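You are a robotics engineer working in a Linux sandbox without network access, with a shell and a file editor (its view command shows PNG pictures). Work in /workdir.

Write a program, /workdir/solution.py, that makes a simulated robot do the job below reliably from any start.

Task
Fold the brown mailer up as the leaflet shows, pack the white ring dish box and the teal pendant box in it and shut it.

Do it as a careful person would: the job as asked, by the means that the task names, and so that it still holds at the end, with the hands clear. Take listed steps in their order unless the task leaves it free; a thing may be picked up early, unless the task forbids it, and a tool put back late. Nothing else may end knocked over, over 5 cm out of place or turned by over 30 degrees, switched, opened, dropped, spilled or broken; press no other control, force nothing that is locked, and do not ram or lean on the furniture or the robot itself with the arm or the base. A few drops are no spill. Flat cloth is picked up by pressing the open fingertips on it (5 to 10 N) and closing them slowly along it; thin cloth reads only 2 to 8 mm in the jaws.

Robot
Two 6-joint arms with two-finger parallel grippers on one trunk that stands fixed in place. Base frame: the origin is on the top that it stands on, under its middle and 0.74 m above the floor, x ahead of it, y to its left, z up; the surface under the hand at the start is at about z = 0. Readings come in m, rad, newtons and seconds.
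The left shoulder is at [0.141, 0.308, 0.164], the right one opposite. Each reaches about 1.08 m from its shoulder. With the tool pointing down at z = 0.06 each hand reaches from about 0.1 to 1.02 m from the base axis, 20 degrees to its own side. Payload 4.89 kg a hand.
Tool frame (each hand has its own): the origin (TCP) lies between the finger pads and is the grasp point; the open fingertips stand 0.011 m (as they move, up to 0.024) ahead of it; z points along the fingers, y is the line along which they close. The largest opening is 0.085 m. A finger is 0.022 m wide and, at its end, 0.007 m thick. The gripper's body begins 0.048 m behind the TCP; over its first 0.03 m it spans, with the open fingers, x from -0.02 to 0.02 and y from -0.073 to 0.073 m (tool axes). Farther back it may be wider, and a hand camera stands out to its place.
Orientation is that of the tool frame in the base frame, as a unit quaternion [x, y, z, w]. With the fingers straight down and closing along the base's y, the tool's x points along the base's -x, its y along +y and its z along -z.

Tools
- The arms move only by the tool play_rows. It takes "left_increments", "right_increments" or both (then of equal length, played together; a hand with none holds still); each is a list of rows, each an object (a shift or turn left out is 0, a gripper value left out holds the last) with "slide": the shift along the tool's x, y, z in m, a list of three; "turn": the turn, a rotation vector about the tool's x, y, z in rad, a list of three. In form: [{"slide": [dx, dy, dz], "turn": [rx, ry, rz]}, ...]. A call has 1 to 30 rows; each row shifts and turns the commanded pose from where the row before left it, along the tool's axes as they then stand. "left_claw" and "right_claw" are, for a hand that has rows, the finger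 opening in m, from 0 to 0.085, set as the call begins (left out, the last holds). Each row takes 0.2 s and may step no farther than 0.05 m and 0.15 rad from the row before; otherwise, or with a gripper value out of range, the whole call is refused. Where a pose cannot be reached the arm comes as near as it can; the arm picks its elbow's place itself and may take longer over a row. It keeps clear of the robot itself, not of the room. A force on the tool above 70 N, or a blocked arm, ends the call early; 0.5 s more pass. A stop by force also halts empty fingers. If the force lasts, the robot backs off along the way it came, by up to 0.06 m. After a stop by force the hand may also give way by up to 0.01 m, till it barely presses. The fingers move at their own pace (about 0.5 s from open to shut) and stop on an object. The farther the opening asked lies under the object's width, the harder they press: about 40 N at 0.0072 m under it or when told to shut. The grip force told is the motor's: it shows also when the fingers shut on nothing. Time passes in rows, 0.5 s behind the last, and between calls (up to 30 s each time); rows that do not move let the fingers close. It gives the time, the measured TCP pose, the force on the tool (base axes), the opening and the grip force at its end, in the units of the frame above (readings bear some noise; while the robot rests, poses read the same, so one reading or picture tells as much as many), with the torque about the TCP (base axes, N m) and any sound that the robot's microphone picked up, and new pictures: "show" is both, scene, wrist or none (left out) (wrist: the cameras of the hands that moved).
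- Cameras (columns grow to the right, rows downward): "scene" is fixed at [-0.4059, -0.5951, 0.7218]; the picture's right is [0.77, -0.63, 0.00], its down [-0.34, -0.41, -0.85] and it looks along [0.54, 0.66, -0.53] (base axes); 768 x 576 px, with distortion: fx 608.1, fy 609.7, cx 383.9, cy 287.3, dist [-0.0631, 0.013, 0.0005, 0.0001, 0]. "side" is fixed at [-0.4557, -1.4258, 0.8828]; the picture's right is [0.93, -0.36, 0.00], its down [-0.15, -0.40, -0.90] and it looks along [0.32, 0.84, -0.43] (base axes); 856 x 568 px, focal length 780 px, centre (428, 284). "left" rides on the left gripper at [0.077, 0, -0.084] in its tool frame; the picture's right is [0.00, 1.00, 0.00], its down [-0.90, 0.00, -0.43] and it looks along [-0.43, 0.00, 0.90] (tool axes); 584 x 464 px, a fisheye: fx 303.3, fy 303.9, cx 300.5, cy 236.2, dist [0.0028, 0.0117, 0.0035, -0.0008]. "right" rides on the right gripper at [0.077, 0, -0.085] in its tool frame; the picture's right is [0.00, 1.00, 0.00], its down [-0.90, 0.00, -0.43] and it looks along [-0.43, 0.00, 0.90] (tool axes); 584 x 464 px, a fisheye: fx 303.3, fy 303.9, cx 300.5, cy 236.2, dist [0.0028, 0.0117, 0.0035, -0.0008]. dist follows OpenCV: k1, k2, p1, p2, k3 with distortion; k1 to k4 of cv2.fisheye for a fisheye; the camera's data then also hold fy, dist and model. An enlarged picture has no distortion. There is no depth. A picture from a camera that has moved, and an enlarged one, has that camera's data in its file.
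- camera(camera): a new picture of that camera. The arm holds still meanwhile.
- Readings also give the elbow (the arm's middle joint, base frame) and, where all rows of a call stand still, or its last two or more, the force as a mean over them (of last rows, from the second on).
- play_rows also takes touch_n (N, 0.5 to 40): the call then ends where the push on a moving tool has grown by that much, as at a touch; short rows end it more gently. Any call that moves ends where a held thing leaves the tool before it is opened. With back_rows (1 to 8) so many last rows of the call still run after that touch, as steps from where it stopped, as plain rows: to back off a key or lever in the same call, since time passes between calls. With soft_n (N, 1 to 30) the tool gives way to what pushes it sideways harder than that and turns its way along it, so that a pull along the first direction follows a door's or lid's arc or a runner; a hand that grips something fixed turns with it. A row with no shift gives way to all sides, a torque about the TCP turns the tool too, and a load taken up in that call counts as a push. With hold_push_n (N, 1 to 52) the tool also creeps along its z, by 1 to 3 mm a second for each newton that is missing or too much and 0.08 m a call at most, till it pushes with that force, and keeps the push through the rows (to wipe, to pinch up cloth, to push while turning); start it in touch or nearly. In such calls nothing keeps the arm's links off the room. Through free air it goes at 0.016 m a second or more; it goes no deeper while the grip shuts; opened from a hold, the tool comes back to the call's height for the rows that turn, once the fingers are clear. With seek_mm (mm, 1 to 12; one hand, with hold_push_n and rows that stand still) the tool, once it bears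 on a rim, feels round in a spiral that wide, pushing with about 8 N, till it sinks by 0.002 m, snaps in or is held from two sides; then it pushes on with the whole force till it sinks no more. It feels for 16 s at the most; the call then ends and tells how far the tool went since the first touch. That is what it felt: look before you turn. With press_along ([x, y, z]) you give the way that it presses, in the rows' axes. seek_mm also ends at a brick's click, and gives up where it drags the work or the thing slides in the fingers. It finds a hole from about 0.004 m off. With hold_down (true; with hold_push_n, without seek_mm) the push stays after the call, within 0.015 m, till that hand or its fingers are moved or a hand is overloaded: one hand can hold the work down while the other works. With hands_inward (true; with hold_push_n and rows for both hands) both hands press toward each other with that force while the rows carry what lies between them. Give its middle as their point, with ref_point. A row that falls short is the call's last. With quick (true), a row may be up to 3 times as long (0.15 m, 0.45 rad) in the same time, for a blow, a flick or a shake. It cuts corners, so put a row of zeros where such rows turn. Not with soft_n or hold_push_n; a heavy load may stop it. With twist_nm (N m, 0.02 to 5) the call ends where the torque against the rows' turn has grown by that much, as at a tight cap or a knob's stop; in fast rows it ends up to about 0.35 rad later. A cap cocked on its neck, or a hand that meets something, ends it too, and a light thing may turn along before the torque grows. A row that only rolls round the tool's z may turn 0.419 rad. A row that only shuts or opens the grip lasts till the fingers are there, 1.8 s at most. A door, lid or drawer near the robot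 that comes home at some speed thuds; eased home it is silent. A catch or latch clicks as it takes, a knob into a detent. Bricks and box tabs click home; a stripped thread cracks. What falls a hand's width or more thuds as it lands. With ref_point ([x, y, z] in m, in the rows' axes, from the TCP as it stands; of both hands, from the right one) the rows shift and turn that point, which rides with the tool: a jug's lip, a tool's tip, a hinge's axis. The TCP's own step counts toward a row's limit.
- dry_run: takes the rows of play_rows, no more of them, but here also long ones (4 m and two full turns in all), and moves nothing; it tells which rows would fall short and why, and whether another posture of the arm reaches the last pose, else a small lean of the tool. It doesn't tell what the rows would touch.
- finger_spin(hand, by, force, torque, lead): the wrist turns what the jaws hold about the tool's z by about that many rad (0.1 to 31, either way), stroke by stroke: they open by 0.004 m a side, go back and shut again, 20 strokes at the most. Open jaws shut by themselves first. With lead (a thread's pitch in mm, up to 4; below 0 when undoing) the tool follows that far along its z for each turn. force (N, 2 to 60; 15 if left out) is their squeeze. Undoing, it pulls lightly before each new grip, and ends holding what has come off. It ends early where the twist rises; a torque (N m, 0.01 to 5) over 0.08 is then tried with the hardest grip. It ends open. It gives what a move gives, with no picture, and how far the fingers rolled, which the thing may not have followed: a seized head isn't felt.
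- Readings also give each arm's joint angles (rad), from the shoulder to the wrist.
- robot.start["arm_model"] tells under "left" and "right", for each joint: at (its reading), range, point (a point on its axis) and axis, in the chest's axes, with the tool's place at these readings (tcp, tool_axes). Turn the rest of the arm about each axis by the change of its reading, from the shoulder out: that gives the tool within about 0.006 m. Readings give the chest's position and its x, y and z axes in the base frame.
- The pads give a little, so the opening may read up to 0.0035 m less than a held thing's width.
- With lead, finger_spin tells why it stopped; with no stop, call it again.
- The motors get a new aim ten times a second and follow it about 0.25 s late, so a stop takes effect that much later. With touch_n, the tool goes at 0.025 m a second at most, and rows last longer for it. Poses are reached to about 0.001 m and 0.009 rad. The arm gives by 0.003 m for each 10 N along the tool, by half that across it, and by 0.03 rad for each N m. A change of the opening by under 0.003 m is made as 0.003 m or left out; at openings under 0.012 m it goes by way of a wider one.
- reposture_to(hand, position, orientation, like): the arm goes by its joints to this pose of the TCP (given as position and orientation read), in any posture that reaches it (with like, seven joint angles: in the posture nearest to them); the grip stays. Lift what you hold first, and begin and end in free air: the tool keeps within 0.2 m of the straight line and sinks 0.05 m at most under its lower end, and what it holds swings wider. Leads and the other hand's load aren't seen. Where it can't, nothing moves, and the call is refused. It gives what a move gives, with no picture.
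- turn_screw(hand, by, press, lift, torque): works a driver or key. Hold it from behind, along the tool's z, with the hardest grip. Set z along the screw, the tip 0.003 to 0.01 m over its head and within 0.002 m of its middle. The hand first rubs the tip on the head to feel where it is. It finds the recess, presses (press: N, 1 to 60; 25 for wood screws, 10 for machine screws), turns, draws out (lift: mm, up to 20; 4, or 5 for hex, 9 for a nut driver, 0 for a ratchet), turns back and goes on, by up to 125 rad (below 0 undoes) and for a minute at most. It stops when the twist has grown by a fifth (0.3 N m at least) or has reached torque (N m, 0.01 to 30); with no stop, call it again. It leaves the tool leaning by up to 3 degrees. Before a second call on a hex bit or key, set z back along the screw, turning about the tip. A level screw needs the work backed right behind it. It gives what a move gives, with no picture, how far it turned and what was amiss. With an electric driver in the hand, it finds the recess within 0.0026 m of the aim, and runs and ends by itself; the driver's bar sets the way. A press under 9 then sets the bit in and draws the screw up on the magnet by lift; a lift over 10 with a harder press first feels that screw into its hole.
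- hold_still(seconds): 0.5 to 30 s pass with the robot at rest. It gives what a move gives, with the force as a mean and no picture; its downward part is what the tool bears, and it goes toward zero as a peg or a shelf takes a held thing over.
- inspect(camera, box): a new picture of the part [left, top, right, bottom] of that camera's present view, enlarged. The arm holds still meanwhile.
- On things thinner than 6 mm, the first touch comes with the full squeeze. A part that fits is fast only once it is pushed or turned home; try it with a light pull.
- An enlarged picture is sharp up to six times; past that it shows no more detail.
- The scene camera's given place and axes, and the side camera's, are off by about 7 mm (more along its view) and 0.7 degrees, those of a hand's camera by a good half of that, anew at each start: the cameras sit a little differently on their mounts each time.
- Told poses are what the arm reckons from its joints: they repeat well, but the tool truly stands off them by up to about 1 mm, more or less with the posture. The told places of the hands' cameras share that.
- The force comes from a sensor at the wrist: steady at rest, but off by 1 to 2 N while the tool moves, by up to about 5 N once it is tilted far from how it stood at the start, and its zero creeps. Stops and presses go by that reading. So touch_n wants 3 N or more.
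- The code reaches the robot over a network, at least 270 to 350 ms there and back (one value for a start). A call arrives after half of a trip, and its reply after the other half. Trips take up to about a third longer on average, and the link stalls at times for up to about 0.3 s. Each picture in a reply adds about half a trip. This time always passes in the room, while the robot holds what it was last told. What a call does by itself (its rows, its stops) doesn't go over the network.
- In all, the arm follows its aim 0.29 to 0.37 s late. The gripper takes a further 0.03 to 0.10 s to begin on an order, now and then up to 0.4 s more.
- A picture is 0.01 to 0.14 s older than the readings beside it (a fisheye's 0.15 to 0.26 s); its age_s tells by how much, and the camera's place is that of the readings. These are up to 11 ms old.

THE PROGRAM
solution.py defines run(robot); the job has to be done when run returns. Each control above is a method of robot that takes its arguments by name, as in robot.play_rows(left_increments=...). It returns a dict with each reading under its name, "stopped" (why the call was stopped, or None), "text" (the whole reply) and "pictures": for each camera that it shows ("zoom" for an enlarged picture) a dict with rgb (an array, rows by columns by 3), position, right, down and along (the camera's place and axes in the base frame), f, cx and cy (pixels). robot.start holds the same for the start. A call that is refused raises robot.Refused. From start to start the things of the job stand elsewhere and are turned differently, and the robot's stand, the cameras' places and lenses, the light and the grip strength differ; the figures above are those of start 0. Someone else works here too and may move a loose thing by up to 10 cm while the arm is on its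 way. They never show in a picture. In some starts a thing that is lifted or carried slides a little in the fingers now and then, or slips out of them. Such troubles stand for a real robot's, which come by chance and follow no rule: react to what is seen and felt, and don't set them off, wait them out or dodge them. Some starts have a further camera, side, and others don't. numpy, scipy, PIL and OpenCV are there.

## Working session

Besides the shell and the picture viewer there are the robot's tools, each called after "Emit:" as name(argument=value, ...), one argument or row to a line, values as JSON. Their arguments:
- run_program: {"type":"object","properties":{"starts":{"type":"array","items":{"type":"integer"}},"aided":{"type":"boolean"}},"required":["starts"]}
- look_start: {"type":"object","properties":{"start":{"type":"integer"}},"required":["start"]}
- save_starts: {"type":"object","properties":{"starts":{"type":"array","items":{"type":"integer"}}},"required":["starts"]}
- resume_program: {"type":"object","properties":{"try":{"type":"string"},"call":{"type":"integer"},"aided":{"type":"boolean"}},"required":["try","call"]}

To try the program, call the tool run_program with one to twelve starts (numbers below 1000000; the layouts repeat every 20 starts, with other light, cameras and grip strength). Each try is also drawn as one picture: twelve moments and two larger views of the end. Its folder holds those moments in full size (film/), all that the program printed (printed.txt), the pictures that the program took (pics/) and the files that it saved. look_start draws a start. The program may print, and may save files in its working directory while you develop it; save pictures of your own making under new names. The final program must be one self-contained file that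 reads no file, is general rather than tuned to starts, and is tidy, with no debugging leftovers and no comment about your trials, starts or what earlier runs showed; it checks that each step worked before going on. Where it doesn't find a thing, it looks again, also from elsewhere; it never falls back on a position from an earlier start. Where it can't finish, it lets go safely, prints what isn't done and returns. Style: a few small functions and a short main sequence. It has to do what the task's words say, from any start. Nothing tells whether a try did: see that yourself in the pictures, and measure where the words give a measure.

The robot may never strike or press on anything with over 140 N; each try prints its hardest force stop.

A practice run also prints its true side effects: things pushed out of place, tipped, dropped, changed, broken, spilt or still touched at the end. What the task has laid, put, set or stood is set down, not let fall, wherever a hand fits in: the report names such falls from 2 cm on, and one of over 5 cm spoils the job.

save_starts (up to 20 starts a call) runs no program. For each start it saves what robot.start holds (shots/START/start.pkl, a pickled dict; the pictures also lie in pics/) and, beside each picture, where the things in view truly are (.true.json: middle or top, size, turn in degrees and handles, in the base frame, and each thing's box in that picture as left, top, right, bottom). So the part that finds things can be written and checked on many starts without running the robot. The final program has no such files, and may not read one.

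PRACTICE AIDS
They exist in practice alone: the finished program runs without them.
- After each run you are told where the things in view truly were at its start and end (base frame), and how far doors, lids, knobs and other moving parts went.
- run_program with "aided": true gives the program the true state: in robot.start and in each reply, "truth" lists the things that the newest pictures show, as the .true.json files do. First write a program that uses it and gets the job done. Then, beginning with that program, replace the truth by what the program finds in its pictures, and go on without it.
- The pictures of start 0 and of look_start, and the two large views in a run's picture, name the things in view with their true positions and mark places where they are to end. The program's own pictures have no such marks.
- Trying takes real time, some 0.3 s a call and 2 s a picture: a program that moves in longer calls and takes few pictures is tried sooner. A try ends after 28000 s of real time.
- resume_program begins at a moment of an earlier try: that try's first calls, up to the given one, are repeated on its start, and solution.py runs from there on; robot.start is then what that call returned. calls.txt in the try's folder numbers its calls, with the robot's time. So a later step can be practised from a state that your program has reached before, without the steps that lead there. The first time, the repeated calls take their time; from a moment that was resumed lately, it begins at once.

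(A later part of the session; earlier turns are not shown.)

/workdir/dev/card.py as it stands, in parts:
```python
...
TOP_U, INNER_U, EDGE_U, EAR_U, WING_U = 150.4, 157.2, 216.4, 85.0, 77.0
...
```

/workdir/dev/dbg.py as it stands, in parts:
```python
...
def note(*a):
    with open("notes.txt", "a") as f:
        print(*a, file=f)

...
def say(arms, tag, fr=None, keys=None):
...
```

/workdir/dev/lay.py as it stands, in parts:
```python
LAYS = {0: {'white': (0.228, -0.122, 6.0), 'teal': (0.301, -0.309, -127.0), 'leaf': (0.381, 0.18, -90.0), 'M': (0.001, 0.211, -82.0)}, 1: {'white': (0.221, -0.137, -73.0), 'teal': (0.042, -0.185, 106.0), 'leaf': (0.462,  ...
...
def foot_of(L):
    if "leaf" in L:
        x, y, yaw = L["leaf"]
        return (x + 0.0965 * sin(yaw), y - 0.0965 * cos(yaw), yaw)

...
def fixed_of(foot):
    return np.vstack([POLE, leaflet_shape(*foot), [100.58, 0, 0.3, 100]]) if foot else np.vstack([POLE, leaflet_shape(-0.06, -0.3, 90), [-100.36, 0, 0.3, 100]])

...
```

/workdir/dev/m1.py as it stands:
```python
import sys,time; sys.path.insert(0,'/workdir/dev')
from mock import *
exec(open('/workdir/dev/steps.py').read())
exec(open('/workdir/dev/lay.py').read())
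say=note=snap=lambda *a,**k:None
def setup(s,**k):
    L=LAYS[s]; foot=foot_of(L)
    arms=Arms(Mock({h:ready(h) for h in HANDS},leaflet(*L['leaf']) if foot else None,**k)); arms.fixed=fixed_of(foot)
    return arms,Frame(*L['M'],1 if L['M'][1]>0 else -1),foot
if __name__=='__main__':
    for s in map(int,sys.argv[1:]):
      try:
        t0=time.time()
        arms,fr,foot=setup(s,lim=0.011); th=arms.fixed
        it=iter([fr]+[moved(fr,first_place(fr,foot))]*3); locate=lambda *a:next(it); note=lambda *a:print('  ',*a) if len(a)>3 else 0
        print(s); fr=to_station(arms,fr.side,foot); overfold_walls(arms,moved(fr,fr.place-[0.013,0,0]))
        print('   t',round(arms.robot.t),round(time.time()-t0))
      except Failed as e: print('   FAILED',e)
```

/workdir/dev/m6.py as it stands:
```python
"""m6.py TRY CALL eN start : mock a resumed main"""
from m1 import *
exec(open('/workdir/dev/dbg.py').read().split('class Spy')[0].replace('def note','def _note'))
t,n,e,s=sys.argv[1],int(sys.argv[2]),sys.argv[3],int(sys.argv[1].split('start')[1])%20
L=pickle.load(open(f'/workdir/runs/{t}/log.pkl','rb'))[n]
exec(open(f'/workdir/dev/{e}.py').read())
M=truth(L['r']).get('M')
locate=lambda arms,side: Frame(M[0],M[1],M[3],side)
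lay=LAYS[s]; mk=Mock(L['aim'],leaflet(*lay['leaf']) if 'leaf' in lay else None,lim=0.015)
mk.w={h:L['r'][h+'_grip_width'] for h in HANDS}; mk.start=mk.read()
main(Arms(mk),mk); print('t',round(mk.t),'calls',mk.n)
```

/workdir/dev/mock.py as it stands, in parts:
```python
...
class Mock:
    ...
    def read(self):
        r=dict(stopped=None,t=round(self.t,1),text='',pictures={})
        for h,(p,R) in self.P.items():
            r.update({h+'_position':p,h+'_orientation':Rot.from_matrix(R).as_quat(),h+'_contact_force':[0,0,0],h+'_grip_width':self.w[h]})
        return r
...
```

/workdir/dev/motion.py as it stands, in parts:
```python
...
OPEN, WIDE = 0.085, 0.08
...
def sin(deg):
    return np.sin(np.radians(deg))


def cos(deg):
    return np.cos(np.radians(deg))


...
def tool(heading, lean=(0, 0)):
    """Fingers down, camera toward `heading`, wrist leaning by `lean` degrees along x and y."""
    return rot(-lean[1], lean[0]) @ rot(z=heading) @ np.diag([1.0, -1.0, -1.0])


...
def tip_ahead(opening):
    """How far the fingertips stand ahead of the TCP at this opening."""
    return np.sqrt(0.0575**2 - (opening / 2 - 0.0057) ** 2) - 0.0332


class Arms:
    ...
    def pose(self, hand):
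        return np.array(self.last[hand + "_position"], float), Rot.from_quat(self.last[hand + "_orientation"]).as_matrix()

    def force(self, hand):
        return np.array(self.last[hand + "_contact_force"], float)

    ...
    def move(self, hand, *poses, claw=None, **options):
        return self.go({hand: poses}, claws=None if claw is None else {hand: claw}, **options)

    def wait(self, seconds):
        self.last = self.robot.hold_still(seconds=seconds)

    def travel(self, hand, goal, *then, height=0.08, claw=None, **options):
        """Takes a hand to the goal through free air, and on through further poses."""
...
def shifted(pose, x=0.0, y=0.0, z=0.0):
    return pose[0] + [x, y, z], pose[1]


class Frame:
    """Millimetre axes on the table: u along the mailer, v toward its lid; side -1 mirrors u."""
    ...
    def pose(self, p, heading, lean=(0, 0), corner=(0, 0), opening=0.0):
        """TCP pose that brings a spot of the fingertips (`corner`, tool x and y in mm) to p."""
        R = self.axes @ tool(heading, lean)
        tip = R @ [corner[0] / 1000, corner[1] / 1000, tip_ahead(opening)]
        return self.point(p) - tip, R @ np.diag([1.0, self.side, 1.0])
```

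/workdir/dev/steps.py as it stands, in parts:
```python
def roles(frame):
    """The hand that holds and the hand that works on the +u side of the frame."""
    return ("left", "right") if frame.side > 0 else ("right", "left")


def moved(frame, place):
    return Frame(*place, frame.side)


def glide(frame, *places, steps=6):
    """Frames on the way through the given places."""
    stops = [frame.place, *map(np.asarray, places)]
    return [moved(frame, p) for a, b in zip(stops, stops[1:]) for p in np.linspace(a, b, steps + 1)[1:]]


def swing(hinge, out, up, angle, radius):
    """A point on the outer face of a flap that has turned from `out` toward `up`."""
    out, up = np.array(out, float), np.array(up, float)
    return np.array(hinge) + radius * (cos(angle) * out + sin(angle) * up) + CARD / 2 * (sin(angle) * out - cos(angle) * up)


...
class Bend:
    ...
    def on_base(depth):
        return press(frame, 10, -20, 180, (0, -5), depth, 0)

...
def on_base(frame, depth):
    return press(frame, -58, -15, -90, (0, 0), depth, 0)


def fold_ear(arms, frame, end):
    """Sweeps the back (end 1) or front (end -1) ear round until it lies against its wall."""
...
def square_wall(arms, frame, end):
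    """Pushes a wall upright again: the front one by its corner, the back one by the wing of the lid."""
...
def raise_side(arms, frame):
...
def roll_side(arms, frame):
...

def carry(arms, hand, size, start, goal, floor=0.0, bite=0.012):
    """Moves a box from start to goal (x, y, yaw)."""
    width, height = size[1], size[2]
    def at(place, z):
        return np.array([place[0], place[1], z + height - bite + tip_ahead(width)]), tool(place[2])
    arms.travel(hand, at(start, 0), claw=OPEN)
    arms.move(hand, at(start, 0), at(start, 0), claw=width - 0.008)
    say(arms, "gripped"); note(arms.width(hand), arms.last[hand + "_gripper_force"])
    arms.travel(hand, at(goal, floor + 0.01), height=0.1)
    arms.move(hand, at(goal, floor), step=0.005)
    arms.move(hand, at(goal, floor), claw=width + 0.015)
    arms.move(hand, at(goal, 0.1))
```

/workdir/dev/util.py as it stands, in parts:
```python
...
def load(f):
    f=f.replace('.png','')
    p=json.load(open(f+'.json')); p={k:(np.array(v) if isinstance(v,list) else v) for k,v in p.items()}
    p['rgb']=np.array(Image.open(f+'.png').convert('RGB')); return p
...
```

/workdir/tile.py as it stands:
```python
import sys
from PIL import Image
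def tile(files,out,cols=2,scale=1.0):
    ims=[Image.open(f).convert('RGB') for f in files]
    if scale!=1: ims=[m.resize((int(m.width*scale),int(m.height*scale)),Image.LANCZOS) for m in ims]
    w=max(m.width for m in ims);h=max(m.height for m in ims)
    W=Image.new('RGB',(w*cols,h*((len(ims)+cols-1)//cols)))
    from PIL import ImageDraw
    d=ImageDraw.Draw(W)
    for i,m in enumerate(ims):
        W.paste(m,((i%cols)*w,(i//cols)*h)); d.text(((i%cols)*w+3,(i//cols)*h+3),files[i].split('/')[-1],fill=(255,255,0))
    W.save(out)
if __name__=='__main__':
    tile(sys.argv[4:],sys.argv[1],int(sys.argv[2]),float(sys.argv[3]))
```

Emit:
resume_program(
  try="028_start0",
  call=73,
  aided=true,
)

```text
start 0: the program ran to its end; ended at 328 s after 24 calls; force stops 0; side effects: parcel is still touched; picture: runs/030_start0/film.png
truly, at the start (base frame, m): brown mailer middle [0.001, 0.211, 0.002], turned -82.0 degrees; white ring dish box middle [0.228, -0.122, 0.01], turned 6.0 degrees; brown mailer inside top [0.005, 0.211, 0.003], turned -82.0 degrees; teal pendant box middle [0.301, -0.309, 0.009], turned -127.0 degrees; mailer leaflet middle [0.381, 0.18, 0.133], turned -90.0 degrees; brown mailer right lid wing middle [0.179, 0.135, 0.002], turned to 0.0 degrees (shut 90.0, open 0.0)
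truly, at the end (base frame, m): brown mailer middle [0.206, -0.117, 0.002], turned -89.0 degrees; white ring dish box middle [0.47, -0.29, 0.01], turned 90.0 degrees; brown mailer inside top [0.21, -0.117, 0.003], turned -89.0 degrees; teal pendant box middle [0.381, -0.39, 0.009], turned -90.0 degrees; brown mailer left wall top middle [0.205, -0.032, 0.065], turned to 69.4 degrees (shut 90.0, open 0.0); brown mailer left inner wall middle [0.205, -0.035, 0.035], turned to 109.2 degrees (shut 90.0, open 0.0); brown mailer left outer wall middle [0.205, -0.028, 0.033], turned to 89.8 degrees (shut 90.0, open 0.0); brown mailer left front ear middle [0.172, -0.032, 0.033], turned to 89.5 degrees (shut 90.0, open 0.0); brown mailer left back ear middle [0.237, -0.031, 0.033], turned to 89.5 degrees (shut 90.0, open 0.0); brown mailer right front ear middle [0.151, -0.225, 0.031], turned to -0.7 degrees (shut 90.0, open 0.0); brown mailer right outer wall middle [0.208, -0.236, 0.002], turned to 0.2 degrees (shut 90.0, open 0.0); brown mailer front wall middle [0.15, -0.117, 0.032], turned to 84.0 degrees (shut 90.0, open 0.0); brown mailer right back ear middle [0.263, -0.224, 0.031], turned to -0.6 degrees (shut 90.0, open 0.0); brown mailer back wall middle [0.262, -0.116, 0.033], turned to 84.6 degrees (shut 90.0, open 0.0); brown mailer left lid wing middle [0.268, -0.016, 0.114], turned to -2.2 degrees (shut 90.0, open 0.0); brown mailer right wall top middle [0.208, -0.271, 0.002], turned to 0.1 degrees (shut 90.0, open 0.0)
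truly, parts that move: brown mailer right lid wing turns from 90 (shut) to 0 (open) degrees: 0 at the start, 0 to 0.6 on the way, 0.6 at the end; brown mailer right front ear turns from 90 (shut) to 0 (open) degrees: -0.8 at the start, -0.8 to -0.7 on the way, -0.7 at the end; brown mailer right outer wall turns from 90 (shut) to 0 (open) degrees: 0.1 at the start, 0.1 to 0.2 on the way, 0.2 at the end; brown mailer front wall turns from 90 (shut) to 0 (open) degrees: 80.1 at the start, 80.1 to 85.1 on the way, 84 at the end; brown mailer right back ear turns from 90 (shut) to 0 (open) degrees: -0.6 at the start, -0.6 to -0.6 on the way, -0.6 at the end; brown mailer back wall turns from 90 (shut) to 0 (open) degrees: 76 at the start, 76 to 85.2 on the way, 84.6 at the end; brown mailer right wall top turns from 90 (shut) to 0 (open) degrees: 0.1 at the start, 0.1 to 0.1 on the way, 0.1 at the end; brown mailer left inner wall turns from 90 (shut) to 0 (open) degrees: 1.2 at the start, 1.1 to 110.7 on the way, 109.2 at the end
```

```bash
cd /workdir && cut -c1-240 $(./last)/notes.txt | tail -12 | sed 's/R\[.*M=([^)]*)//'
```

```text
#86 behind t=303.3 L[0 0 1]e0.7  liw=5.5 low=36.0 lwt=16.1
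#87 rolled (90, 55, 10) t=306.9 L[ 3 -1  3]e1.0  lbe=93.2 lfe=92.8 liw=15.0 low=90.6 lwt=44.2
#88 rolled (90, 70, 12) t=308.4 L[2 1 4]e1.8  lbe=93.2 lfe=92.8 liw=15.2 low=90.6 lwt=61.4
#89 rolled (90, 85, 18) t=309.8 L[1 1 3]e1.6  lbe=92.5 lfe=92.2 liw=14.4 low=90.6 lwt=82.5
#90 astride t=312.1 L[-1  1  2]e0.9  lbe=91.0 lfe=90.0 liw=44.0 low=89.9 lwt=93.6
#91 closing 0.0332 t=314.2 L[-1  1  1]e0.7  lbe=89.4 lfe=89.4 liw=50.4 low=89.5 lwt=94.5
#92 closing 0.026 t=316.4 L[0 0 2]e0.4  lbe=89.5 lfe=89.5 liw=58.2 low=89.8 lwt=95.2
  STOPPED 93 stopped in row 1 (left hand): the held thing left the tool; the commanded pose is now the measured one
#94 closing 0.0192 t=320.6 L[0 0 0]e0.6  lbe=89.4 lfe=89.4 liw=76.4 low=89.0 lwt=87.7
#95 closing 0.0143 t=322.9 L[-2  2  2]e1.7  lbe=89.4 lfe=89.3 liw=97.8 low=89.2 lwt=74.1
#96 shut 0.0093 t=324.8 L[3 2 4]e1.7  lbe=89.8 lfe=89.8 liw=110.7 low=90.2 lwt=69.4
#97 open 0.0505 t=327.2 L[0 0 0]e1.8  lbe=89.5 lfe=89.5 liw=109.2 low=89.8 lwt=69.4
```

```bash
cd /workdir && d=$(./last); python3 tile.py tmp/a.png 2 1.0 $(ls $d/pics/*left.png | tail -4); python3 - <<'EOF'
import pickle
L=pickle.load(open('/workdir/runs/030_start0/log.pkl','rb'))
for n in (94,95,96,97):
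    print(n,[ (k,v) for k,v in L[n]['r'].items() if not k.startswith(('left','right','chest')) and k not in('text','truth')])
print(L[96]['r']['text'][:900])
EOF
```

```text
94 [('stopped', None), ('t', 320.6)]
95 [('stopped', None), ('t', 322.9)]
96 [('stopped', None), ('t', 324.8)]
97 [('stopped', None), ('t', 327.2)]
t: 324.8
left_position: [0.1983, -0.0314, 0.0537]
left_orientation: [-0.006, 1.0, 0.003, 0.002]
left_contact_force: [1.5, 2.9, 3.7]
left_mean force: [1.97, 2.47, 4.18]
left_moment: [0.14, 0.03, -0.01]
left_grip_width: 0.0093
left_gripper_force: 29.3
left_joint angles: [0.988, 0.199, 0.0, 2.183, 2.381, 1.576, 1.0]
left_elbow: [0.101, 0.346, 0.5809]
right_position: [0.1907, -0.1746, 0.0263]
right_orientation: [-0.001, 1.0, 0.002, 0.001]
right_contact_force: [-4.8, -1.2, 37.4]
right_mean force: [-4.81, -1.1, 37.3]
right_moment: [-0.05, 0.04, 0.02]
right_grip_width: 0.0
right_gripper_force: 30.5
right_joint angles: [0.576, -0.232, 0.0, 2.714, 2.487, 1.567, 0.574]
right_elbow: [-0.0258, -0.467, 0.578]
left joints allow a turn about the tool's z of: [4.014, -1.92]
chest position: [0.0001, 0.0, 0.164]
chest axes: [[1.0, 0.0, 0.0003], [0.0, 1.0, -0.0002], [-0.0003, 0.0002, 1.0]]
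```

View /workdir/tmp/a.png

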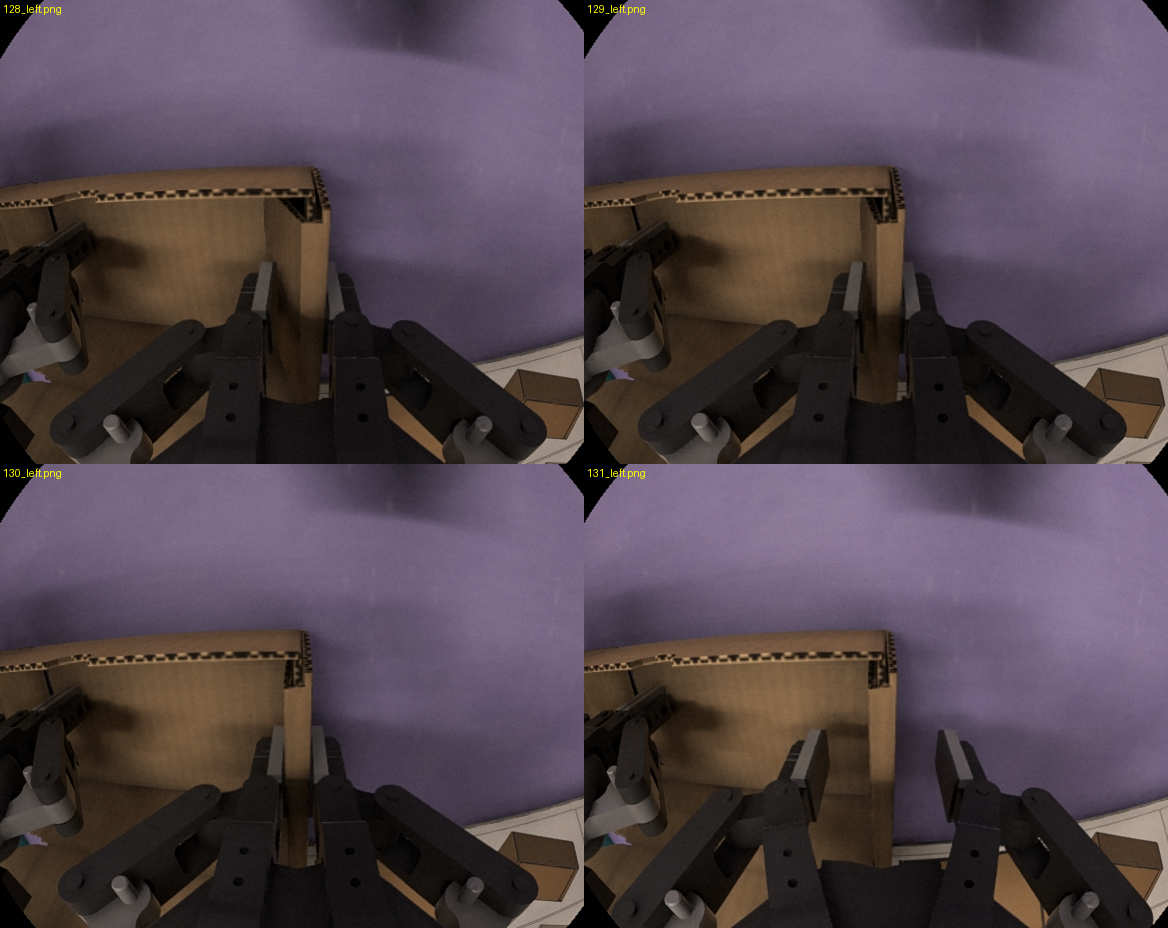

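```bash
cd /workdir && cat > dev/e11.py <<'EOF'

def main(arms, robot):
    arms.fixed = fixed_of(foot_of(LAYS[0]))
    frame = Frame(0.205, -0.117, -89.4, -1)
    top = lambda f, u, z, w=0: f.pose((u, -6, z), -90, opening=w)
    arms.move("left", *[top(frame, 85, 35)] * 3, claw=0)
    for z in (31, 26):
        arms.move("left", top(frame, 85, z), show="wrist")
        say(arms, f"pinch down {z}", frame)
    arms.move("left", top(frame, 85, 35), top(frame, 85, 35), top(frame, 85, 80), claw=0.03, show="wrist")
    say(arms, f"free", frame)
    arms.move("left", top(frame, 83, 80), top(frame, 83, 72), claw=0)
    for z in (64, 61, 57):
        arms.move("left", top(frame, 83, z), step=0.005, show="wrist")
        say(arms, f"press {z}", frame)
    arms.move("left", top(frame, 85, 80))
    arms.move("left", top(frame, 85, 80), top(frame, 85, 80), top(frame, 85, 35), claw=0.035, show="wrist")
    say(arms, f"free", frame)
    arms.move("left", *[top(frame, 85, 35)] * 3, claw=0)
    arms.move("right", on_base(frame, -90))
    goal = (0.205, 0.118, -90)
    arms.move("right", frame.pose((-100, -30, 150), -90))
    arms.move("left", *[top(f, 85, 35) for f in glide(frame, goal)], step=0.025)
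    arms.move("left", top(moved(frame, goal), 85, 30), show="wrist")
    frame = Frame(*goal, 1)
    say(arms, "station B", frame)
    fold_ear(arms, frame, 1)
    fold_ear(arms, frame, -1)
    square_wall(arms, frame, -1)
    arms.move("right", frame.pose((165, 0, 130), -90, (20, 0)))
    square_wall(arms, frame, 1)
    arms.move("right", frame.pose((190, 0, 110), -90, (10, 0)))
    raise_side(arms, frame)
    roll_side(arms, frame)
    arms.move("right", top(frame, 85, 80))
    arms.move("right", top(frame, 83, 80), top(frame, 83, 72), claw=0)
    for z in (64, 61, 57):
        arms.move("right", top(frame, 83, z), step=0.005, show="wrist")
        say(arms, f"press {z}", frame)
    arms.move("right", top(frame, 85, 100), show="wrist")
    say(arms, f"free", frame)
EOF
python3 dev/m6.py 030_start0 97 e11; ./mk -r 030_start0 97 motion card room cam dbg steps lay e11
```

```text
  t=25 fold_ear:203>travel:119 | r leaf 3 pad@9/9
  t=29 main:27>fold_ear:204 | r leaf 1 pad@2/16
  t=39 fold_ear:203>travel:119 | r elbow 4 @8/8  r self 12 w2/upper@8/8
  t=43 main:28>fold_ear:204 | r elbow 14 @1/17
t 103 calls 50
```

Emit:
resume_program(
  try="030_start0",
  call=97,
  aided=true,
)

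```text
start 0: the program ran to its end; ended at 450 s after 52 calls; force stops 0; side effects: parcel left side is still touched; parcel left inner is still touched; picture: runs/031_start0/film.png
truly, at the start (base frame, m): brown mailer middle [0.001, 0.211, 0.002], turned -82.0 degrees; white ring dish box middle [0.228, -0.122, 0.01], turned 6.0 degrees; brown mailer inside top [0.005, 0.211, 0.003], turned -82.0 degrees; teal pendant box middle [0.301, -0.309, 0.009], turned -127.0 degrees; mailer leaflet middle [0.381, 0.18, 0.133], turned -90.0 degrees; brown mailer right lid wing middle [0.179, 0.135, 0.002], turned to 0.0 degrees (shut 90.0, open 0.0)
truly, at the end (base frame, m): brown mailer middle [0.207, 0.117, 0.002], turned -90.0 degrees; white ring dish box middle [0.47, -0.29, 0.01], turned 90.0 degrees; brown mailer inside top [0.211, 0.117, 0.003], turned -90.0 degrees; teal pendant box middle [0.381, -0.39, 0.009], turned -90.0 degrees; brown mailer left wall top middle [0.206, 0.202, 0.065], turned to 69.8 degrees (shut 90.0, open 0.0); brown mailer left inner wall middle [0.206, 0.199, 0.035], turned to 110.3 degrees (shut 90.0, open 0.0); brown mailer left outer wall middle [0.206, 0.205, 0.033], turned to 90.0 degrees (shut 90.0, open 0.0); brown mailer left front ear middle [0.177, 0.202, 0.031], turned to 89.5 degrees (shut 90.0, open 0.0); brown mailer left back ear middle [0.236, 0.202, 0.031], turned to 89.5 degrees (shut 90.0, open 0.0); brown mailer right wall top middle [0.207, 0.032, 0.064], turned to 90.4 degrees (shut 90.0, open 0.0); brown mailer right lid wing middle [0.261, 0.017, 0.115], turned to 1.1 degrees (shut 90.0, open 0.0); brown mailer left lid wing middle [0.261, 0.217, 0.115], turned to -2.3 degrees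 (shut 90.0, open 0.0); brown mailer right inner wall middle [0.207, 0.035, 0.033], turned to 89.0 degrees (shut 90.0, open 0.0); brown mailer right outer wall middle [0.207, 0.028, 0.033], turned to 89.5 degrees (shut 90.0, open 0.0); brown mailer right front ear middle [0.177, 0.031, 0.032], turned to 89.5 degrees (shut 90.0, open 0.0); brown mailer right back ear middle [0.237, 0.032, 0.032], turned to 89.5 degrees (shut 90.0, open 0.0)
truly, parts that move: brown mailer right lid wing turns from 90 (shut) to 0 (open) degrees: 0 at the start, 0 to 1.2 on the way, 1.1 at the end; brown mailer right front ear turns from 90 (shut) to 0 (open) degrees: -0.8 at the start, -0.8 to 158.9 on the way, 89.5 at the end; brown mailer right outer wall turns from 90 (shut) to 0 (open) degrees: 0.1 at the start, 0.1 to 90.4 on the way, 89.5 at the end; brown mailer front wall turns from 90 (shut) to 0 (open) degrees: 80.1 at the start, 80.1 to 89.7 on the way, 89.4 at the end; brown mailer right back ear turns from 90 (shut) to 0 (open) degrees: -0.6 at the start, -0.6 to 153.8 on the way, 89.5 at the end; brown mailer back wall turns from 90 (shut) to 0 (open) degrees: 76 at the start, 76 to 89.3 on the way, 89.2 at the end; brown mailer right wall top turns from 90 (shut) to 0 (open) degrees: 0.1 at the start, 0.1 to 99.2 on the way, 90.4 at the end; brown mailer left inner wall turns from 90 (shut) to 0 (open) degrees: 1.2 at the start, 1.1 to 111.3 on the way, 110.3 at the end
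```

```bash
cd /workdir && cut -c1-260 $(./last)/notes.txt | sed 's/ [lr][bf]e=\(89\|90\)\..//g'
```

```text
#99 pinch down 31 t=330.3 L[4 2 0]e0.7 R[-1 -5 37]e11.3 B=84.5 F=83.9 M=(0.206, -0.117, 0.002, -89.0, 0) liw=110.1 low=90.3 lwt=69.9
#100 pinch down 26 t=331.7 L[ 8  0 14]e4.7 R[-1 -5 37]e11.3 B=84.5 F=83.9 M=(0.206, -0.117, 0.002, -89.0, 0) liw=110.1 low=90.3 lwt=70.0
#101 free t=333.6 L[0 0 0]e0.9 R[-1 -5 37]e11.3 B=84.5 F=83.9 M=(0.206, -0.117, 0.002, -89.0, 0) liw=109.2 low=89.8 lwt=69.4
#103 press 64 t=336.6 L[ 1 -2  6]e2.2 R[-1 -4 37]e11.3 B=84.5 F=83.9 M=(0.206, -0.117, 0.002, -89.0, 0) liw=109.2 low=89.9 lwt=69.4
#104 press 61 t=338.1 L[ 2 -3 13]e5.0 R[-1 -4 37]e11.3 B=84.5 F=83.9 M=(0.206, -0.117, 0.002, -89.0, 0) liw=107.6 low=90.1 lwt=69.3
#105 press 57 t=339.5 L[ 5 -4 24]e9.0 R[-1 -4 37]e11.3 B=84.5 F=83.9 M=(0.206, -0.117, 0.002, -89.0, 0) liw=108.0 low=90.5 lwt=68.9
#107 free t=342.8 L[-1  0  1]e0.3 R[-1 -4 37]e11.4 B=84.4 F=83.9 M=(0.206, -0.117, 0.002, -89.0, 0) liw=107.3 low=89.7 lwt=69.7
#112 station B t=352.5 L[-1 -2 16]e5.0 R[0 0 0]e0.9 B=84.3 F=83.8 M=(0.206, 0.117, 0.002, -90.0, 0) T=12.9 liw=111.2 low=90.0 lwt=68.8
#114 ear over t=359.8 L[-1  1 12]e5.0 R[ 0 -2 -3]e1.1 B=84.3 F=83.7 M=(0.207, 0.117, 0.002, -90.0, 0) liw=111.1 low=90.0 lwt=69.0 rbe=153.6
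#116 ear free t=367.7 L[ 0  2 12]e5.0 R[ 0  0 -1]e1.3 B=84.2 F=83.7 M=(0.206, 0.116, 0.002, -90.0, 0) liw=110.9 low=90.0 lwt=69.1
#118 ear over t=375.1 L[ 1  1 12]e4.8 R[ 0  1 -2]e1.1 B=84.2 F=83.7 M=(0.206, 0.116, 0.002, -90.0, 0) liw=110.7 low=90.0 lwt=69.4 rfe=158.9
#120 ear free t=383.7 L[ 1  2 11]e4.7 R[ 0  0 -2]e2.0 B=84.2 F=83.6 M=(0.207, 0.116, 0.002, -90.0, 0) liw=110.6 low=90.0 lwt=69.4 rfe=92.1
#122 squared t=389.0 L[ 1  3 10]e4.6 R[-1  0 -1]e2.0 B=84.2 F=89.7 M=(0.207, 0.116, 0.002, -90.0, 0) liw=110.4 low=90.0 lwt=69.7 rfe=92.1
#125 squared t=397.9 L[ 1  2 10]e4.5 R[ 0  0 -2]e0.9 B=89.3 F=89.6 M=(0.207, 0.116, 0.002, -90.0, 0) T=10.3 liw=110.3 low=90.0 lwt=69.8 rfe=92.1
#128 edge t=403.7 L[-3 -3 14]e4.4 R[10  1  7]e2.8 B=89.3 F=89.6 M=(0.206, 0.118, 0.002, -90.0, 0) liw=110.3 low=90.2 lwt=69.7 rfe=92.1
#129 arc 26 t=407.5 L[-4 -1 13]e4.3 R[ 3 -1  1]e1.1 F=89.6 M=(0.206, 0.119, 0.002, -90.0, 0) liw=110.3 low=90.3 lwt=69.7 rfe=92.1 riw=15.8 rwt=33.2
#130 arc 50 t=410.0 L[-3  0 12]e4.3 R[ 1 -1  0]e0.2 F=89.6 M=(0.206, 0.118, 0.002, -90.0, 0) liw=110.4 low=90.3 lwt=69.7 rfe=92.1 riw=14.6 row=25.1 rwt=35.6
#131 up t=413.2 L[-2  1  9]e4.3 R[0 0 0]e1.0 B=89.3 F=89.6 M=(0.206, 0.118, 0.002, -90.0, 0) T=10.3 liw=110.4 low=90.3 lwt=69.7 riw=12.7 rwt=34.1
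#132 let go t=415.6 L[-2  1 11]e4.3 R[ 0  0 -2]e0.6 B=89.2 F=89.5 M=(0.206, 0.118, 0.002, -90.0, 0) liw=110.4 low=90.2 lwt=69.7 riw=3.9 rwt=17.2
#133 behind t=418.0 L[0 2 8]e4.3 R[ 0  0 -1]e1.2 B=89.2 F=89.5 M=(0.206, 0.117, 0.002, -90.0, 0) liw=110.3 low=90.0 lwt=69.8 riw=3.9 row=35.5 rwt=17.2
#134 rolled (90, 55, 10) t=421.7 L[0 2 9]e4.2 R[ 2 -2  1]e0.4 M=(0.207, 0.117, 0.002, -90.0, 0) liw=110.3 low=90.0 lwt=69.8 rfe=92.1 riw=13.4 row=90.4 rwt=48.3
#135 rolled (90, 70, 12) t=423.1 L[1 2 9]e4.2 R[ 2 -1  1]e0.9 M=(0.207, 0.117, 0.002, -90.0, 0) liw=110.3 low=90.0 lwt=69.8 rfe=92.1 riw=13.3 row=90.4 rwt=65.5
#136 rolled (90, 85, 18) t=424.6 L[ 0  0 12]e4.2 R[ 1 -1  2]e1.6 M=(0.207, 0.117, 0.002, -90.0, 0) liw=110.3 low=90.0 lwt=69.8 rfe=92.1 riw=12.7 row=90.4 rwt=85.6
#137 astride t=426.8 L[ 1  1 10]e4.2 R[1 1 2]e0.6 F=89.4 M=(0.207, 0.117, 0.002, -90.0, 0) liw=110.3 low=90.0 lwt=69.8 rfe=91.8 riw=37.9 row=90.2 rwt=99.2
#138 closing 0.0307 t=428.9 L[-2  1 11]e4.1 R[0 0 0]e0.4 F=89.4 M=(0.207, 0.118, 0.002, -90.0, 0) liw=110.4 low=90.2 lwt=69.7 rfe=91.2 riw=48.4 row=90.4 rwt=99.2
#139 closing 0.0251 t=431.0 L[ 0  1 10]e4.1 R[-2 -2  0]e0.4 M=(0.207, 0.118, 0.002, -90.0, 0) liw=110.4 low=90.2 lwt=69.7 riw=55.4 row=90.3 rwt=99.0
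#140 closing 0.0208 t=433.1 L[-1  0 11]e4.1 R[-4  0 -1]e0.6 M=(0.206, 0.117, 0.002, -90.0, 0) liw=110.3 low=90.1 lwt=69.8 riw=62.8 row=89.1 rwt=98.0
#141 closing 0.018 t=435.3 L[ 2 -1 11]e4.1 R[-8 -1  1]e1.8 M=(0.206, 0.116, 0.002, -90.0, 0) liw=110.4 low=90.0 lwt=69.7 riw=79.3 row=88.9 rwt=86.3
#142 shut 0.0093 t=437.6 L[ 0  0 11]e4.1 R[ 4 -1  6]e2.6 M=(0.206, 0.117, 0.002, -90.0, 0) liw=110.3 low=90.0 lwt=69.8 riw=109.7 row=90.3 rwt=70.3
#143 open 0.0496 t=439.8 L[-1  0 11]e4.1 R[-1 -1  0]e2.7 M=(0.206, 0.117, 0.002, -90.0, 0) liw=110.3 low=90.0 lwt=69.8 riw=101.2 row=89.7 rwt=78.0
#146 press 64 t=445.1 L[ 1  0 12]e4.1 R[ 0 -1  3]e1.5 M=(0.207, 0.117, 0.002, -90.0, 0) liw=110.3 low=90.0 lwt=69.7 riw=98.5 row=89.6 rwt=80.7 heard:click, click
#147 press 61 t=446.5 L[ 2  1 11]e4.1 R[ 0 -2  9]e4.2 M=(0.207, 0.117, 0.002, -90.0, 0) liw=110.3 low=90.0 lwt=69.7 riw=98.5 row=90.2 rwt=80.7
#148 press 57 t=447.9 L[ 1  1 10]e4.1 R[ 1 -2 17]e7.1 M=(0.207, 0.117, 0.002, -90.0, 0) liw=110.3 low=90.0 lwt=69.7 riw=89.2 row=90.4 rwt=91.2
#149 free t=449.4 L[ 1  1 10]e4.0 R[ 0  0 -1]e0.7 M=(0.207, 0.117, 0.002, -90.0, 0) liw=110.3 low=90.0 lwt=69.8 riw=89.0 row=89.5 rwt=90.4
```

```bash
cd /workdir
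python3 - <<'EOF'
s=open('dev/steps.py').read()
b=s.index('def carry')
s=s[:b]+'''def on_side(frame, z=35, u=85, opening=0.0):
    return frame.pose((u, -6, z), -90, opening=opening)


def seat_tabs(arms, frame):
    worker = roles(frame)[1]
    u = 1000 * (arms.pose(worker)[0] - frame.origin) @ frame.axes[:, 0]
    note("u", u)
    arms.move(worker, *[on_side(frame, 30, u + 4.5, 0.014)] * 3, claw=0.014, show="wrist")
    say(arms, "outward", frame)
    arms.move(worker, on_side(frame, 22, u + 4.5, 0.014), step=0.003, show="wrist")
    say(arms, "seated", frame)


def on_top(frame, depth):
    return frame.pose((86, -22, 65 - depth), 0, (23, 0), (11, 0))


def hold_top(arms, frame):
    worker = roles(frame)[1]
    above = frame.pose((130, -30, 110), 0, (23, 0))
    arms.travel(worker, above, on_top(frame, -8), height=0.13, claw=0)
    arms.move(worker, on_top(frame, 9), step=0.005, show="wrist")
    say(arms, "on top", frame)


def fold_wing(arms, frame, lid_v):
    worker = roles(frame)[1]

    def at(angle, radius=38, give=1):
        lean = (28, np.interp(angle, (30, 150), (2, -18)))
        corner = np.clip(-4 * ([sin(angle), cos(angle), 0] @ tool(-90, lean))[:2], -1, 1) * (11, 7.5)
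        hinge = (WING_U, lid_v + give * np.interp(angle, (0, 20, 100, 170), (0, -9, 0, 10)), 113)
        return frame.pose(swing(hinge, (1, 0, 0), (0, -1, 0), angle, radius), -90, lean, corner)

    arms.travel(worker, at(-14, 80), height=0.13, claw=0)
    for way in ((-25, 0, 20, 40), range(55, 131, 15), (145, 160, 170)):
        arms.move(worker, *[at(a) for a in way], step=0.012, show="wrist")
        say(arms, f"wing {way[-1]}", frame)
    arms.wait(4)
    arms.move(worker, *[at(a, give=0) for a in range(150, 50, -20)], at(30, 80, 0), show="wrist")
    say(arms, "wing free", frame)


def pack(arms, frame, size, start, floor, bite=8):
    worker = roles(frame)[1]
    width, height = size[1:]
    grasp = np.array([*start[:2], height - bite / 1000 + tip_ahead(width)]), tool(start[2])
    arms.move(worker, shifted(grasp, z=0.025), grasp, claw=OPEN)
    arms.move(worker, grasp, grasp, claw=width - 0.008)
    note(arms.width(worker))
    at = lambda v, z: frame.pose((0, v, z + 1000 * height - bite), 0, opening=width)
    arms.travel(worker, shifted(at(-45, 80), y=-0.17 * frame.side), height=0.11)
    arms.move(worker, at(-45, 75), at(0, 72), step=0.02, show="wrist")
    say(arms, "over", frame)
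    for z in (40, 26, 22, 18, 14, 10, 6):
        if z < floor or arms.force(worker)[2] > 8: break
        arms.move(worker, at(0, z), step=0.01, show="wrist")
        say(arms, f"down {z}", frame, ("white", "teal", "L", "B", "F", "M"))
    here = shifted(arms.pose(worker), z=0.002)
    arms.move(worker, here, here, claw=width + 0.005, show="wrist")
    say(arms, f"open {arms.width(worker)}", frame, ("white", "teal", "L", "B", "F", "M"))
    arms.move(worker, at(0, 70), at(-45, 75), shifted(at(-45, 80), y=-0.17 * frame.side), step=0.02, show="wrist")
    say(arms, "out", frame, ("white", "teal", "L", "B", "F", "M", "T", "llw", "rlw"))


'''+s[b:]
open('dev/steps.py','w').write(s)
EOF
cat > dev/e11.py <<'EOF'

def main(arms, robot):
    arms.fixed = fixed_of(foot_of(LAYS[0]))
    fl = Frame(0.205, 0.118, -90, -1)
    arms.move("right", fl.pose((-260, -10, 130), -90, (-10, 0)))
    goal = (0.215, 0, -90)
    arms.move("left", *[on_side(f) for f in glide(fl, goal)], step=0.025)
    fl, fr = Frame(*goal, -1), Frame(*goal, 1)
    arms.move("left", on_side(fl, 30), show="wrist")
    say(arms, "centre", fr)
    fold_wing(arms, fr, 53.4)
    hold_top(arms, fr)
    seat_tabs(arms, fl)
    arms.move("left", on_side(fl, 30), on_side(fl, 85), on_side(fl, 115, 170), claw=0.03, show="wrist")
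    say(arms, "let go", fl)
    fold_wing(arms, fl, 53.4)
    hold_top(arms, fl)
    arms.move("right", on_top(fr, -20), fr.pose((170, -30, 120), 0, (10, 0)))
    for size, park, floor in (((.108, .054, .02), (0.47, -0.29, -90), 3), ((.052, .052, .018), (0.381, -0.39, -90), 23)):
        arms.travel("right", (np.r_[park[:2], 0.08], tool(park[2])), height=0.11, claw=OPEN)
        pack(arms, fr, size, park, floor)
EOF
python3 dev/m6.py 031_start0 149 e11; ./mk -r 031_start0 149 motion card room cam dbg steps lay e11
```

```text
t 101 calls 44
```

Emit:
resume_program(
  try="031_start0",
  call=149,
  aided=true,
)

```text
start 0: the program ran to its end; ended at 552 s after 39 calls; force stops 0; side effects: none; picture: runs/032_start0/film.png
truly, at the start (base frame, m): brown mailer middle [0.001, 0.211, 0.002], turned -82.0 degrees; white ring dish box middle [0.228, -0.122, 0.01], turned 6.0 degrees; brown mailer inside top [0.005, 0.211, 0.003], turned -82.0 degrees; teal pendant box middle [0.301, -0.309, 0.009], turned -127.0 degrees; mailer leaflet middle [0.381, 0.18, 0.133], turned -90.0 degrees; brown mailer right lid wing middle [0.179, 0.135, 0.002], turned to 0.0 degrees (shut 90.0, open 0.0)
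truly, at the end (base frame, m): brown mailer middle [0.241, -0.031, 0.002], turned -55.0 degrees; white ring dish box middle [0.233, -0.008, 0.03], turned 108.0 degrees; brown mailer inside top [0.244, -0.028, 0.003], turned -55.0 degrees; teal pendant box middle [0.2, 0.005, 0.029], turned -76.0 degrees; brown mailer left inner wall middle [0.181, 0.056, 0.059], turned to 68.8 degrees (shut 90.0, open 0.0); brown mailer left lid wing middle [0.222, 0.07, 0.115], turned to 42.7 degrees (shut 90.0, open 0.0); brown mailer left wall top middle [0.164, 0.08, 0.046], turned to 50.8 degrees (shut 90.0, open 0.0); brown mailer left back ear middle [0.217, 0.056, 0.032], turned to 89.7 degrees (shut 90.0, open 0.0); brown mailer left outer wall middle [0.177, 0.061, 0.022], turned to 41.6 degrees (shut 90.0, open 0.0); brown mailer left front ear middle [0.167, 0.024, 0.031], turned to 86.2 degrees (shut 90.0, open 0.0); brown mailer lid middle [0.288, 0.002, 0.114], turned to -1.7 degrees (shut 90.0, open 0.0); brown mailer right front ear middle [0.265, -0.118, 0.031], turned to 89.5 degrees (shut 90.0, open 0.0); brown mailer back wall middle [0.285, 0.0, 0.033], turned to 88.4 degrees (shut 90.0, open 0.0); brown mailer front wall middle [0.197, -0.061, 0.032], turned to 89.7 degrees (shut 90.0, open 0.0); brown mailer right wall top middle [0.289, -0.101, 0.063], turned to 93.2 degrees (shut 90.0, open 0.0); brown mailer right inner wall middle [0.287, -0.098, 0.033], turned to 86.1 degrees (shut 90.0, open 0.0)
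truly, parts that move: brown mailer right lid wing turns from 90 (shut) to 0 (open) degrees: 0 at the start, 0 to 172 on the way, 100.6 at the end; brown mailer left wall top turns from 90 (shut) to 0 (open) degrees: 69.4 at the start, 43.9 to 70 on the way, 50.8 at the end; brown mailer left inner wall turns from 90 (shut) to 0 (open) degrees: 109.2 at the start, 55.8 to 111.3 on the way, 68.8 at the end; brown mailer left outer wall turns from 90 (shut) to 0 (open) degrees: 89.8 at the start, 41.5 to 90.5 on the way, 41.6 at the end; brown mailer left front ear turns from 90 (shut) to 0 (open) degrees: 89.5 at the start, 85.1 to 90.6 on the way, 86.2 at the end; brown mailer left back ear turns from 90 (shut) to 0 (open) degrees: 89.5 at the start, 89.1 to 90.7 on the way, 89.7 at the end; brown mailer right front ear turns from 90 (shut) to 0 (open) degrees: -0.7 at the start, -0.7 to 158.9 on the way, 89.5 at the end; brown mailer right outer wall turns from 90 (shut) to 0 (open) degrees: 0.2 at the start, 0.2 to 90.4 on the way, 89.6 at the end
```

```bash
cd /workdir && cat > nt <<'EOF'
#!/bin/bash
# notes of a run, showing only angles that changed
python3 - "${1:-$(/workdir/last)}" <<'PY'
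import sys,re
seen={}
for line in open(sys.argv[1]+'/notes.txt'):
    def sub(m):
        k,v=m[1],m[2]
        old=seen.get(k)
        if old is not None and (v==old or (k not in('M','white','teal') and abs(float(v)-float(old))<1.2)): return ''
        seen[k]=v; return m[0].replace(', ',',')
    print(re.sub(r' (?!t=)(\w+)=(\([^)]*\)|-?[\d.]+)',sub,line.rstrip()).replace('  ',' ')[:230])
PY
EOF
chmod +x nt; ./nt
```

```text
#152 centre t=455.1 L[-2 -1 11]e3.9 R[-1 -1 0]e0.9 B=89.1 F=89.4 M=(0.216,-0.001,0.002,-90.0,0) lbe=89.5 lfe=89.5 liw=110.3 low=90.0 lwt=69.8 row=89.5 rwt=90.4
#154 wing 40 t=460.0 L[ 0 -1 10]e4.3 R[ 0 2 -1]e1.0 M=(0.214,-0.002,0.002,-91.0,0) rbe=89.5 rlw=42.0
#155 wing 130 t=462.8 L[-1 -1 10]e4.0 R[ 1 -1 -2]e1.5 M=(0.216,-0.001,0.002,-90.0,1) riw=89.0 rlw=129.7
#156 wing 170 t=464.6 L[-1 0 10]e4.1 R[ 0 -2 -2]e1.6 L=-5.0 M=(0.217,-0.001,0.002,-90.0,1) T=9.4 rlw=172.0
#158 wing free t=472.1 L[ 0 0 10]e3.7 R[-1 0 -1]e0.6 M=(0.217,-0.002,0.002,-90.0,0) rlw=100.7
#160 on top t=478.0 L[ 1 -1 8]e3.7 R[-1 -7 20]e7.7 rfe=89.6 riw=86.0 rwt=94.4
u 84.0
#161 outward t=479.9 L[-7 1 -1]e2.1 R[ 1 -7 20]e7.7
#162 seated t=481.7 L[-6 1 5]e3.3 R[ 1 -6 20]e7.7 M=(0.217,-0.001,0.002,-90.0,0)
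#163 let go t=484.1 L[-1 0 1]e1.4 R[ 1 -6 20]e7.7
#165 wing 40 t=489.1 L[2 2 2]e0.9 R[ 0 -3 22]e7.9 L=5.5 M=(0.208,0.001,0.002,-83.0,0) liw=63.3 llw=6.1 lwt=53.4
#166 wing 130 t=491.9 L[2 2 2]e1.3 R[ 0 -3 22]e7.9 L=12.4 M=(0.191,0.004,0.004,-72.0,2)
#167 wing 170 t=493.7 L[0 1 2]e1.2 R[ 1 -3 21]e8.0 B=91.2 L=3.6 T=12.6
#169 wing free t=501.3 L[0 1 1]e1.1 R[ 0 -2 21]e8.1 M=(0.189,0.003,0.003,-71.0,1)
#171 on top t=507.3 L[ 2 -1 9]e3.1 R[ 0 0 -1]e0.7 M=(0.189,-0.033,0.003,-68.0,1) liw=59.4 llw=44.0 low=50.5 lwt=60.0 rlw=116.3
0.0539
#177 over t=522.9 L[0 1 2]e0.7 R[-1 -2 -1]e2.1 M=(0.235,-0.037,0.007,-55.0,6) lfe=85.1 liw=63.5 low=42.4 lwt=58.3 rlw=100.7
#178 down 40 t=524.9 L[0 0 2]e0.7 R[ 5 -2 34]e14.9 B=89.1 L=-4.3 M=(0.241,-0.032,0.002,-55.0,0) teal=(0.381,-0.39,0.009,-90.0,0) white=(0.216,0.0,0.075,91.0,3)
#179 open 0.0592 t=526.5 L[0 0 2]e0.7 R[ 0 -1 -1]e1.2 M=(0.241,-0.031,0.002,-55.0,0) white=(0.217,0.0,0.074,91.0,23)
#180 out t=530.3 L[0 0 2]e0.7 R[-1 0 0]e1.2 L=-1.5 white=(0.232,-0.008,0.03,108.0,90)
0.0521
#185 over t=544.5 L[0 1 2]e0.7 R[ 0 -1 0]e1.0 M=(0.241,-0.031,0.002,-55.0,1) liw=69.6 lwt=50.3 rwt=93.2
#186 down 40 t=546.5 L[0 1 2]e0.7 R[ 5 -6 37]e15.4 M=(0.241,-0.031,0.002,-55.0,0) teal=(0.216,0.002,0.065,-90.0,2)
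#187 open 0.0567 t=548.2 L[0 0 2]e0.7 R[ 0 -1 -1]e1.2 L=-3.0 teal=(0.2,0.004,0.029,-76.0,91) white=(0.233,-0.008,0.03,108.0,90)
#188 out t=552.0 L[0 1 2]e0.7 R[-1 -1 0]e0.7 L=-1.7 llw=42.7 teal=(0.2,0.005,0.029,-76.0,90)
```

```bash
cd /workdir && grep -E "^#16[0-5]" $(./last)/notes.txt | grep -oE "^#[0-9]+|l[iow][wt]=[0-9.]+" | tr '\n' ' '; echo; python3 - <<'EOF'
import pickle
L=pickle.load(open('/workdir/runs/032_start0/log.pkl','rb'))
for n in (160,161,162,163,164):
    r=L[n]['r']; print(n,r['left_position'],r['left_grip_width'],r['left_gripper_force'],r.get('heard'),[(t['name'][13:],t['now']) for t in r['truth'] if 'left' in t['name'] and 'wall' in t['name']])
print([t for t in L[163]['r']['truth'] if 'left inner' in t['name'] or 'left wall top' in t['name'] or 'left front ear' in t['name']])
EOF
ls $(./last)/pics/*left.png | head -5
```

```text
#160 liw=110.5 low=90.0 lwt=69.5 #161 liw=109.5 low=89.9 lwt=69.3 #162 liw=109.5 low=89.9 lwt=69.3 #163 low=89.9 lwt=69.3 #165 liw=63.3 lwt=53.4 
160 [0.2094, 0.084, 0.0576] 0.0093 39.9 None [('left wall top', 69.5), ('left inner wall', 110.5), ('left outer wall', 90.0)]
161 [0.2087, 0.0864, 0.0544] 0.0149 2.9 None [('left wall top', 69.3), ('left inner wall', 109.5), ('left outer wall', 89.9)]
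162 [0.2091, 0.0862, 0.0487] 0.0149 3.2 None [('left inner wall', 109.5), ('left wall top', 69.3), ('left outer wall', 89.9)]
163 [0.2077, 0.1694, 0.1391] 0.0301 0.1 None [('left wall top', 69.3), ('left outer wall', 89.9)]
164 [0.3005, 0.1598, 0.1379] 0.0 32.1 None [('left wall top', 69.3)]
[{'name': 'brown mailer left wall top', 'centre': [0.216, 0.084, 0.065], 'moves': 'turns', 'axis': [1.0, 0.01, 0.0], 'pivot': [0.216, 0.087, 0.064], 'now': 69.3, 'shut_open': [90.0, 0.0]}]
/workdir/runs/032_start0/pics/195_left.png
/workdir/runs/032_start0/pics/205_left.png
/workdir/runs/032_start0/pics/206_left.png
/workdir/runs/032_start0/pics/207_left.png
/workdir/runs/032_start0/pics/209_left.png
```

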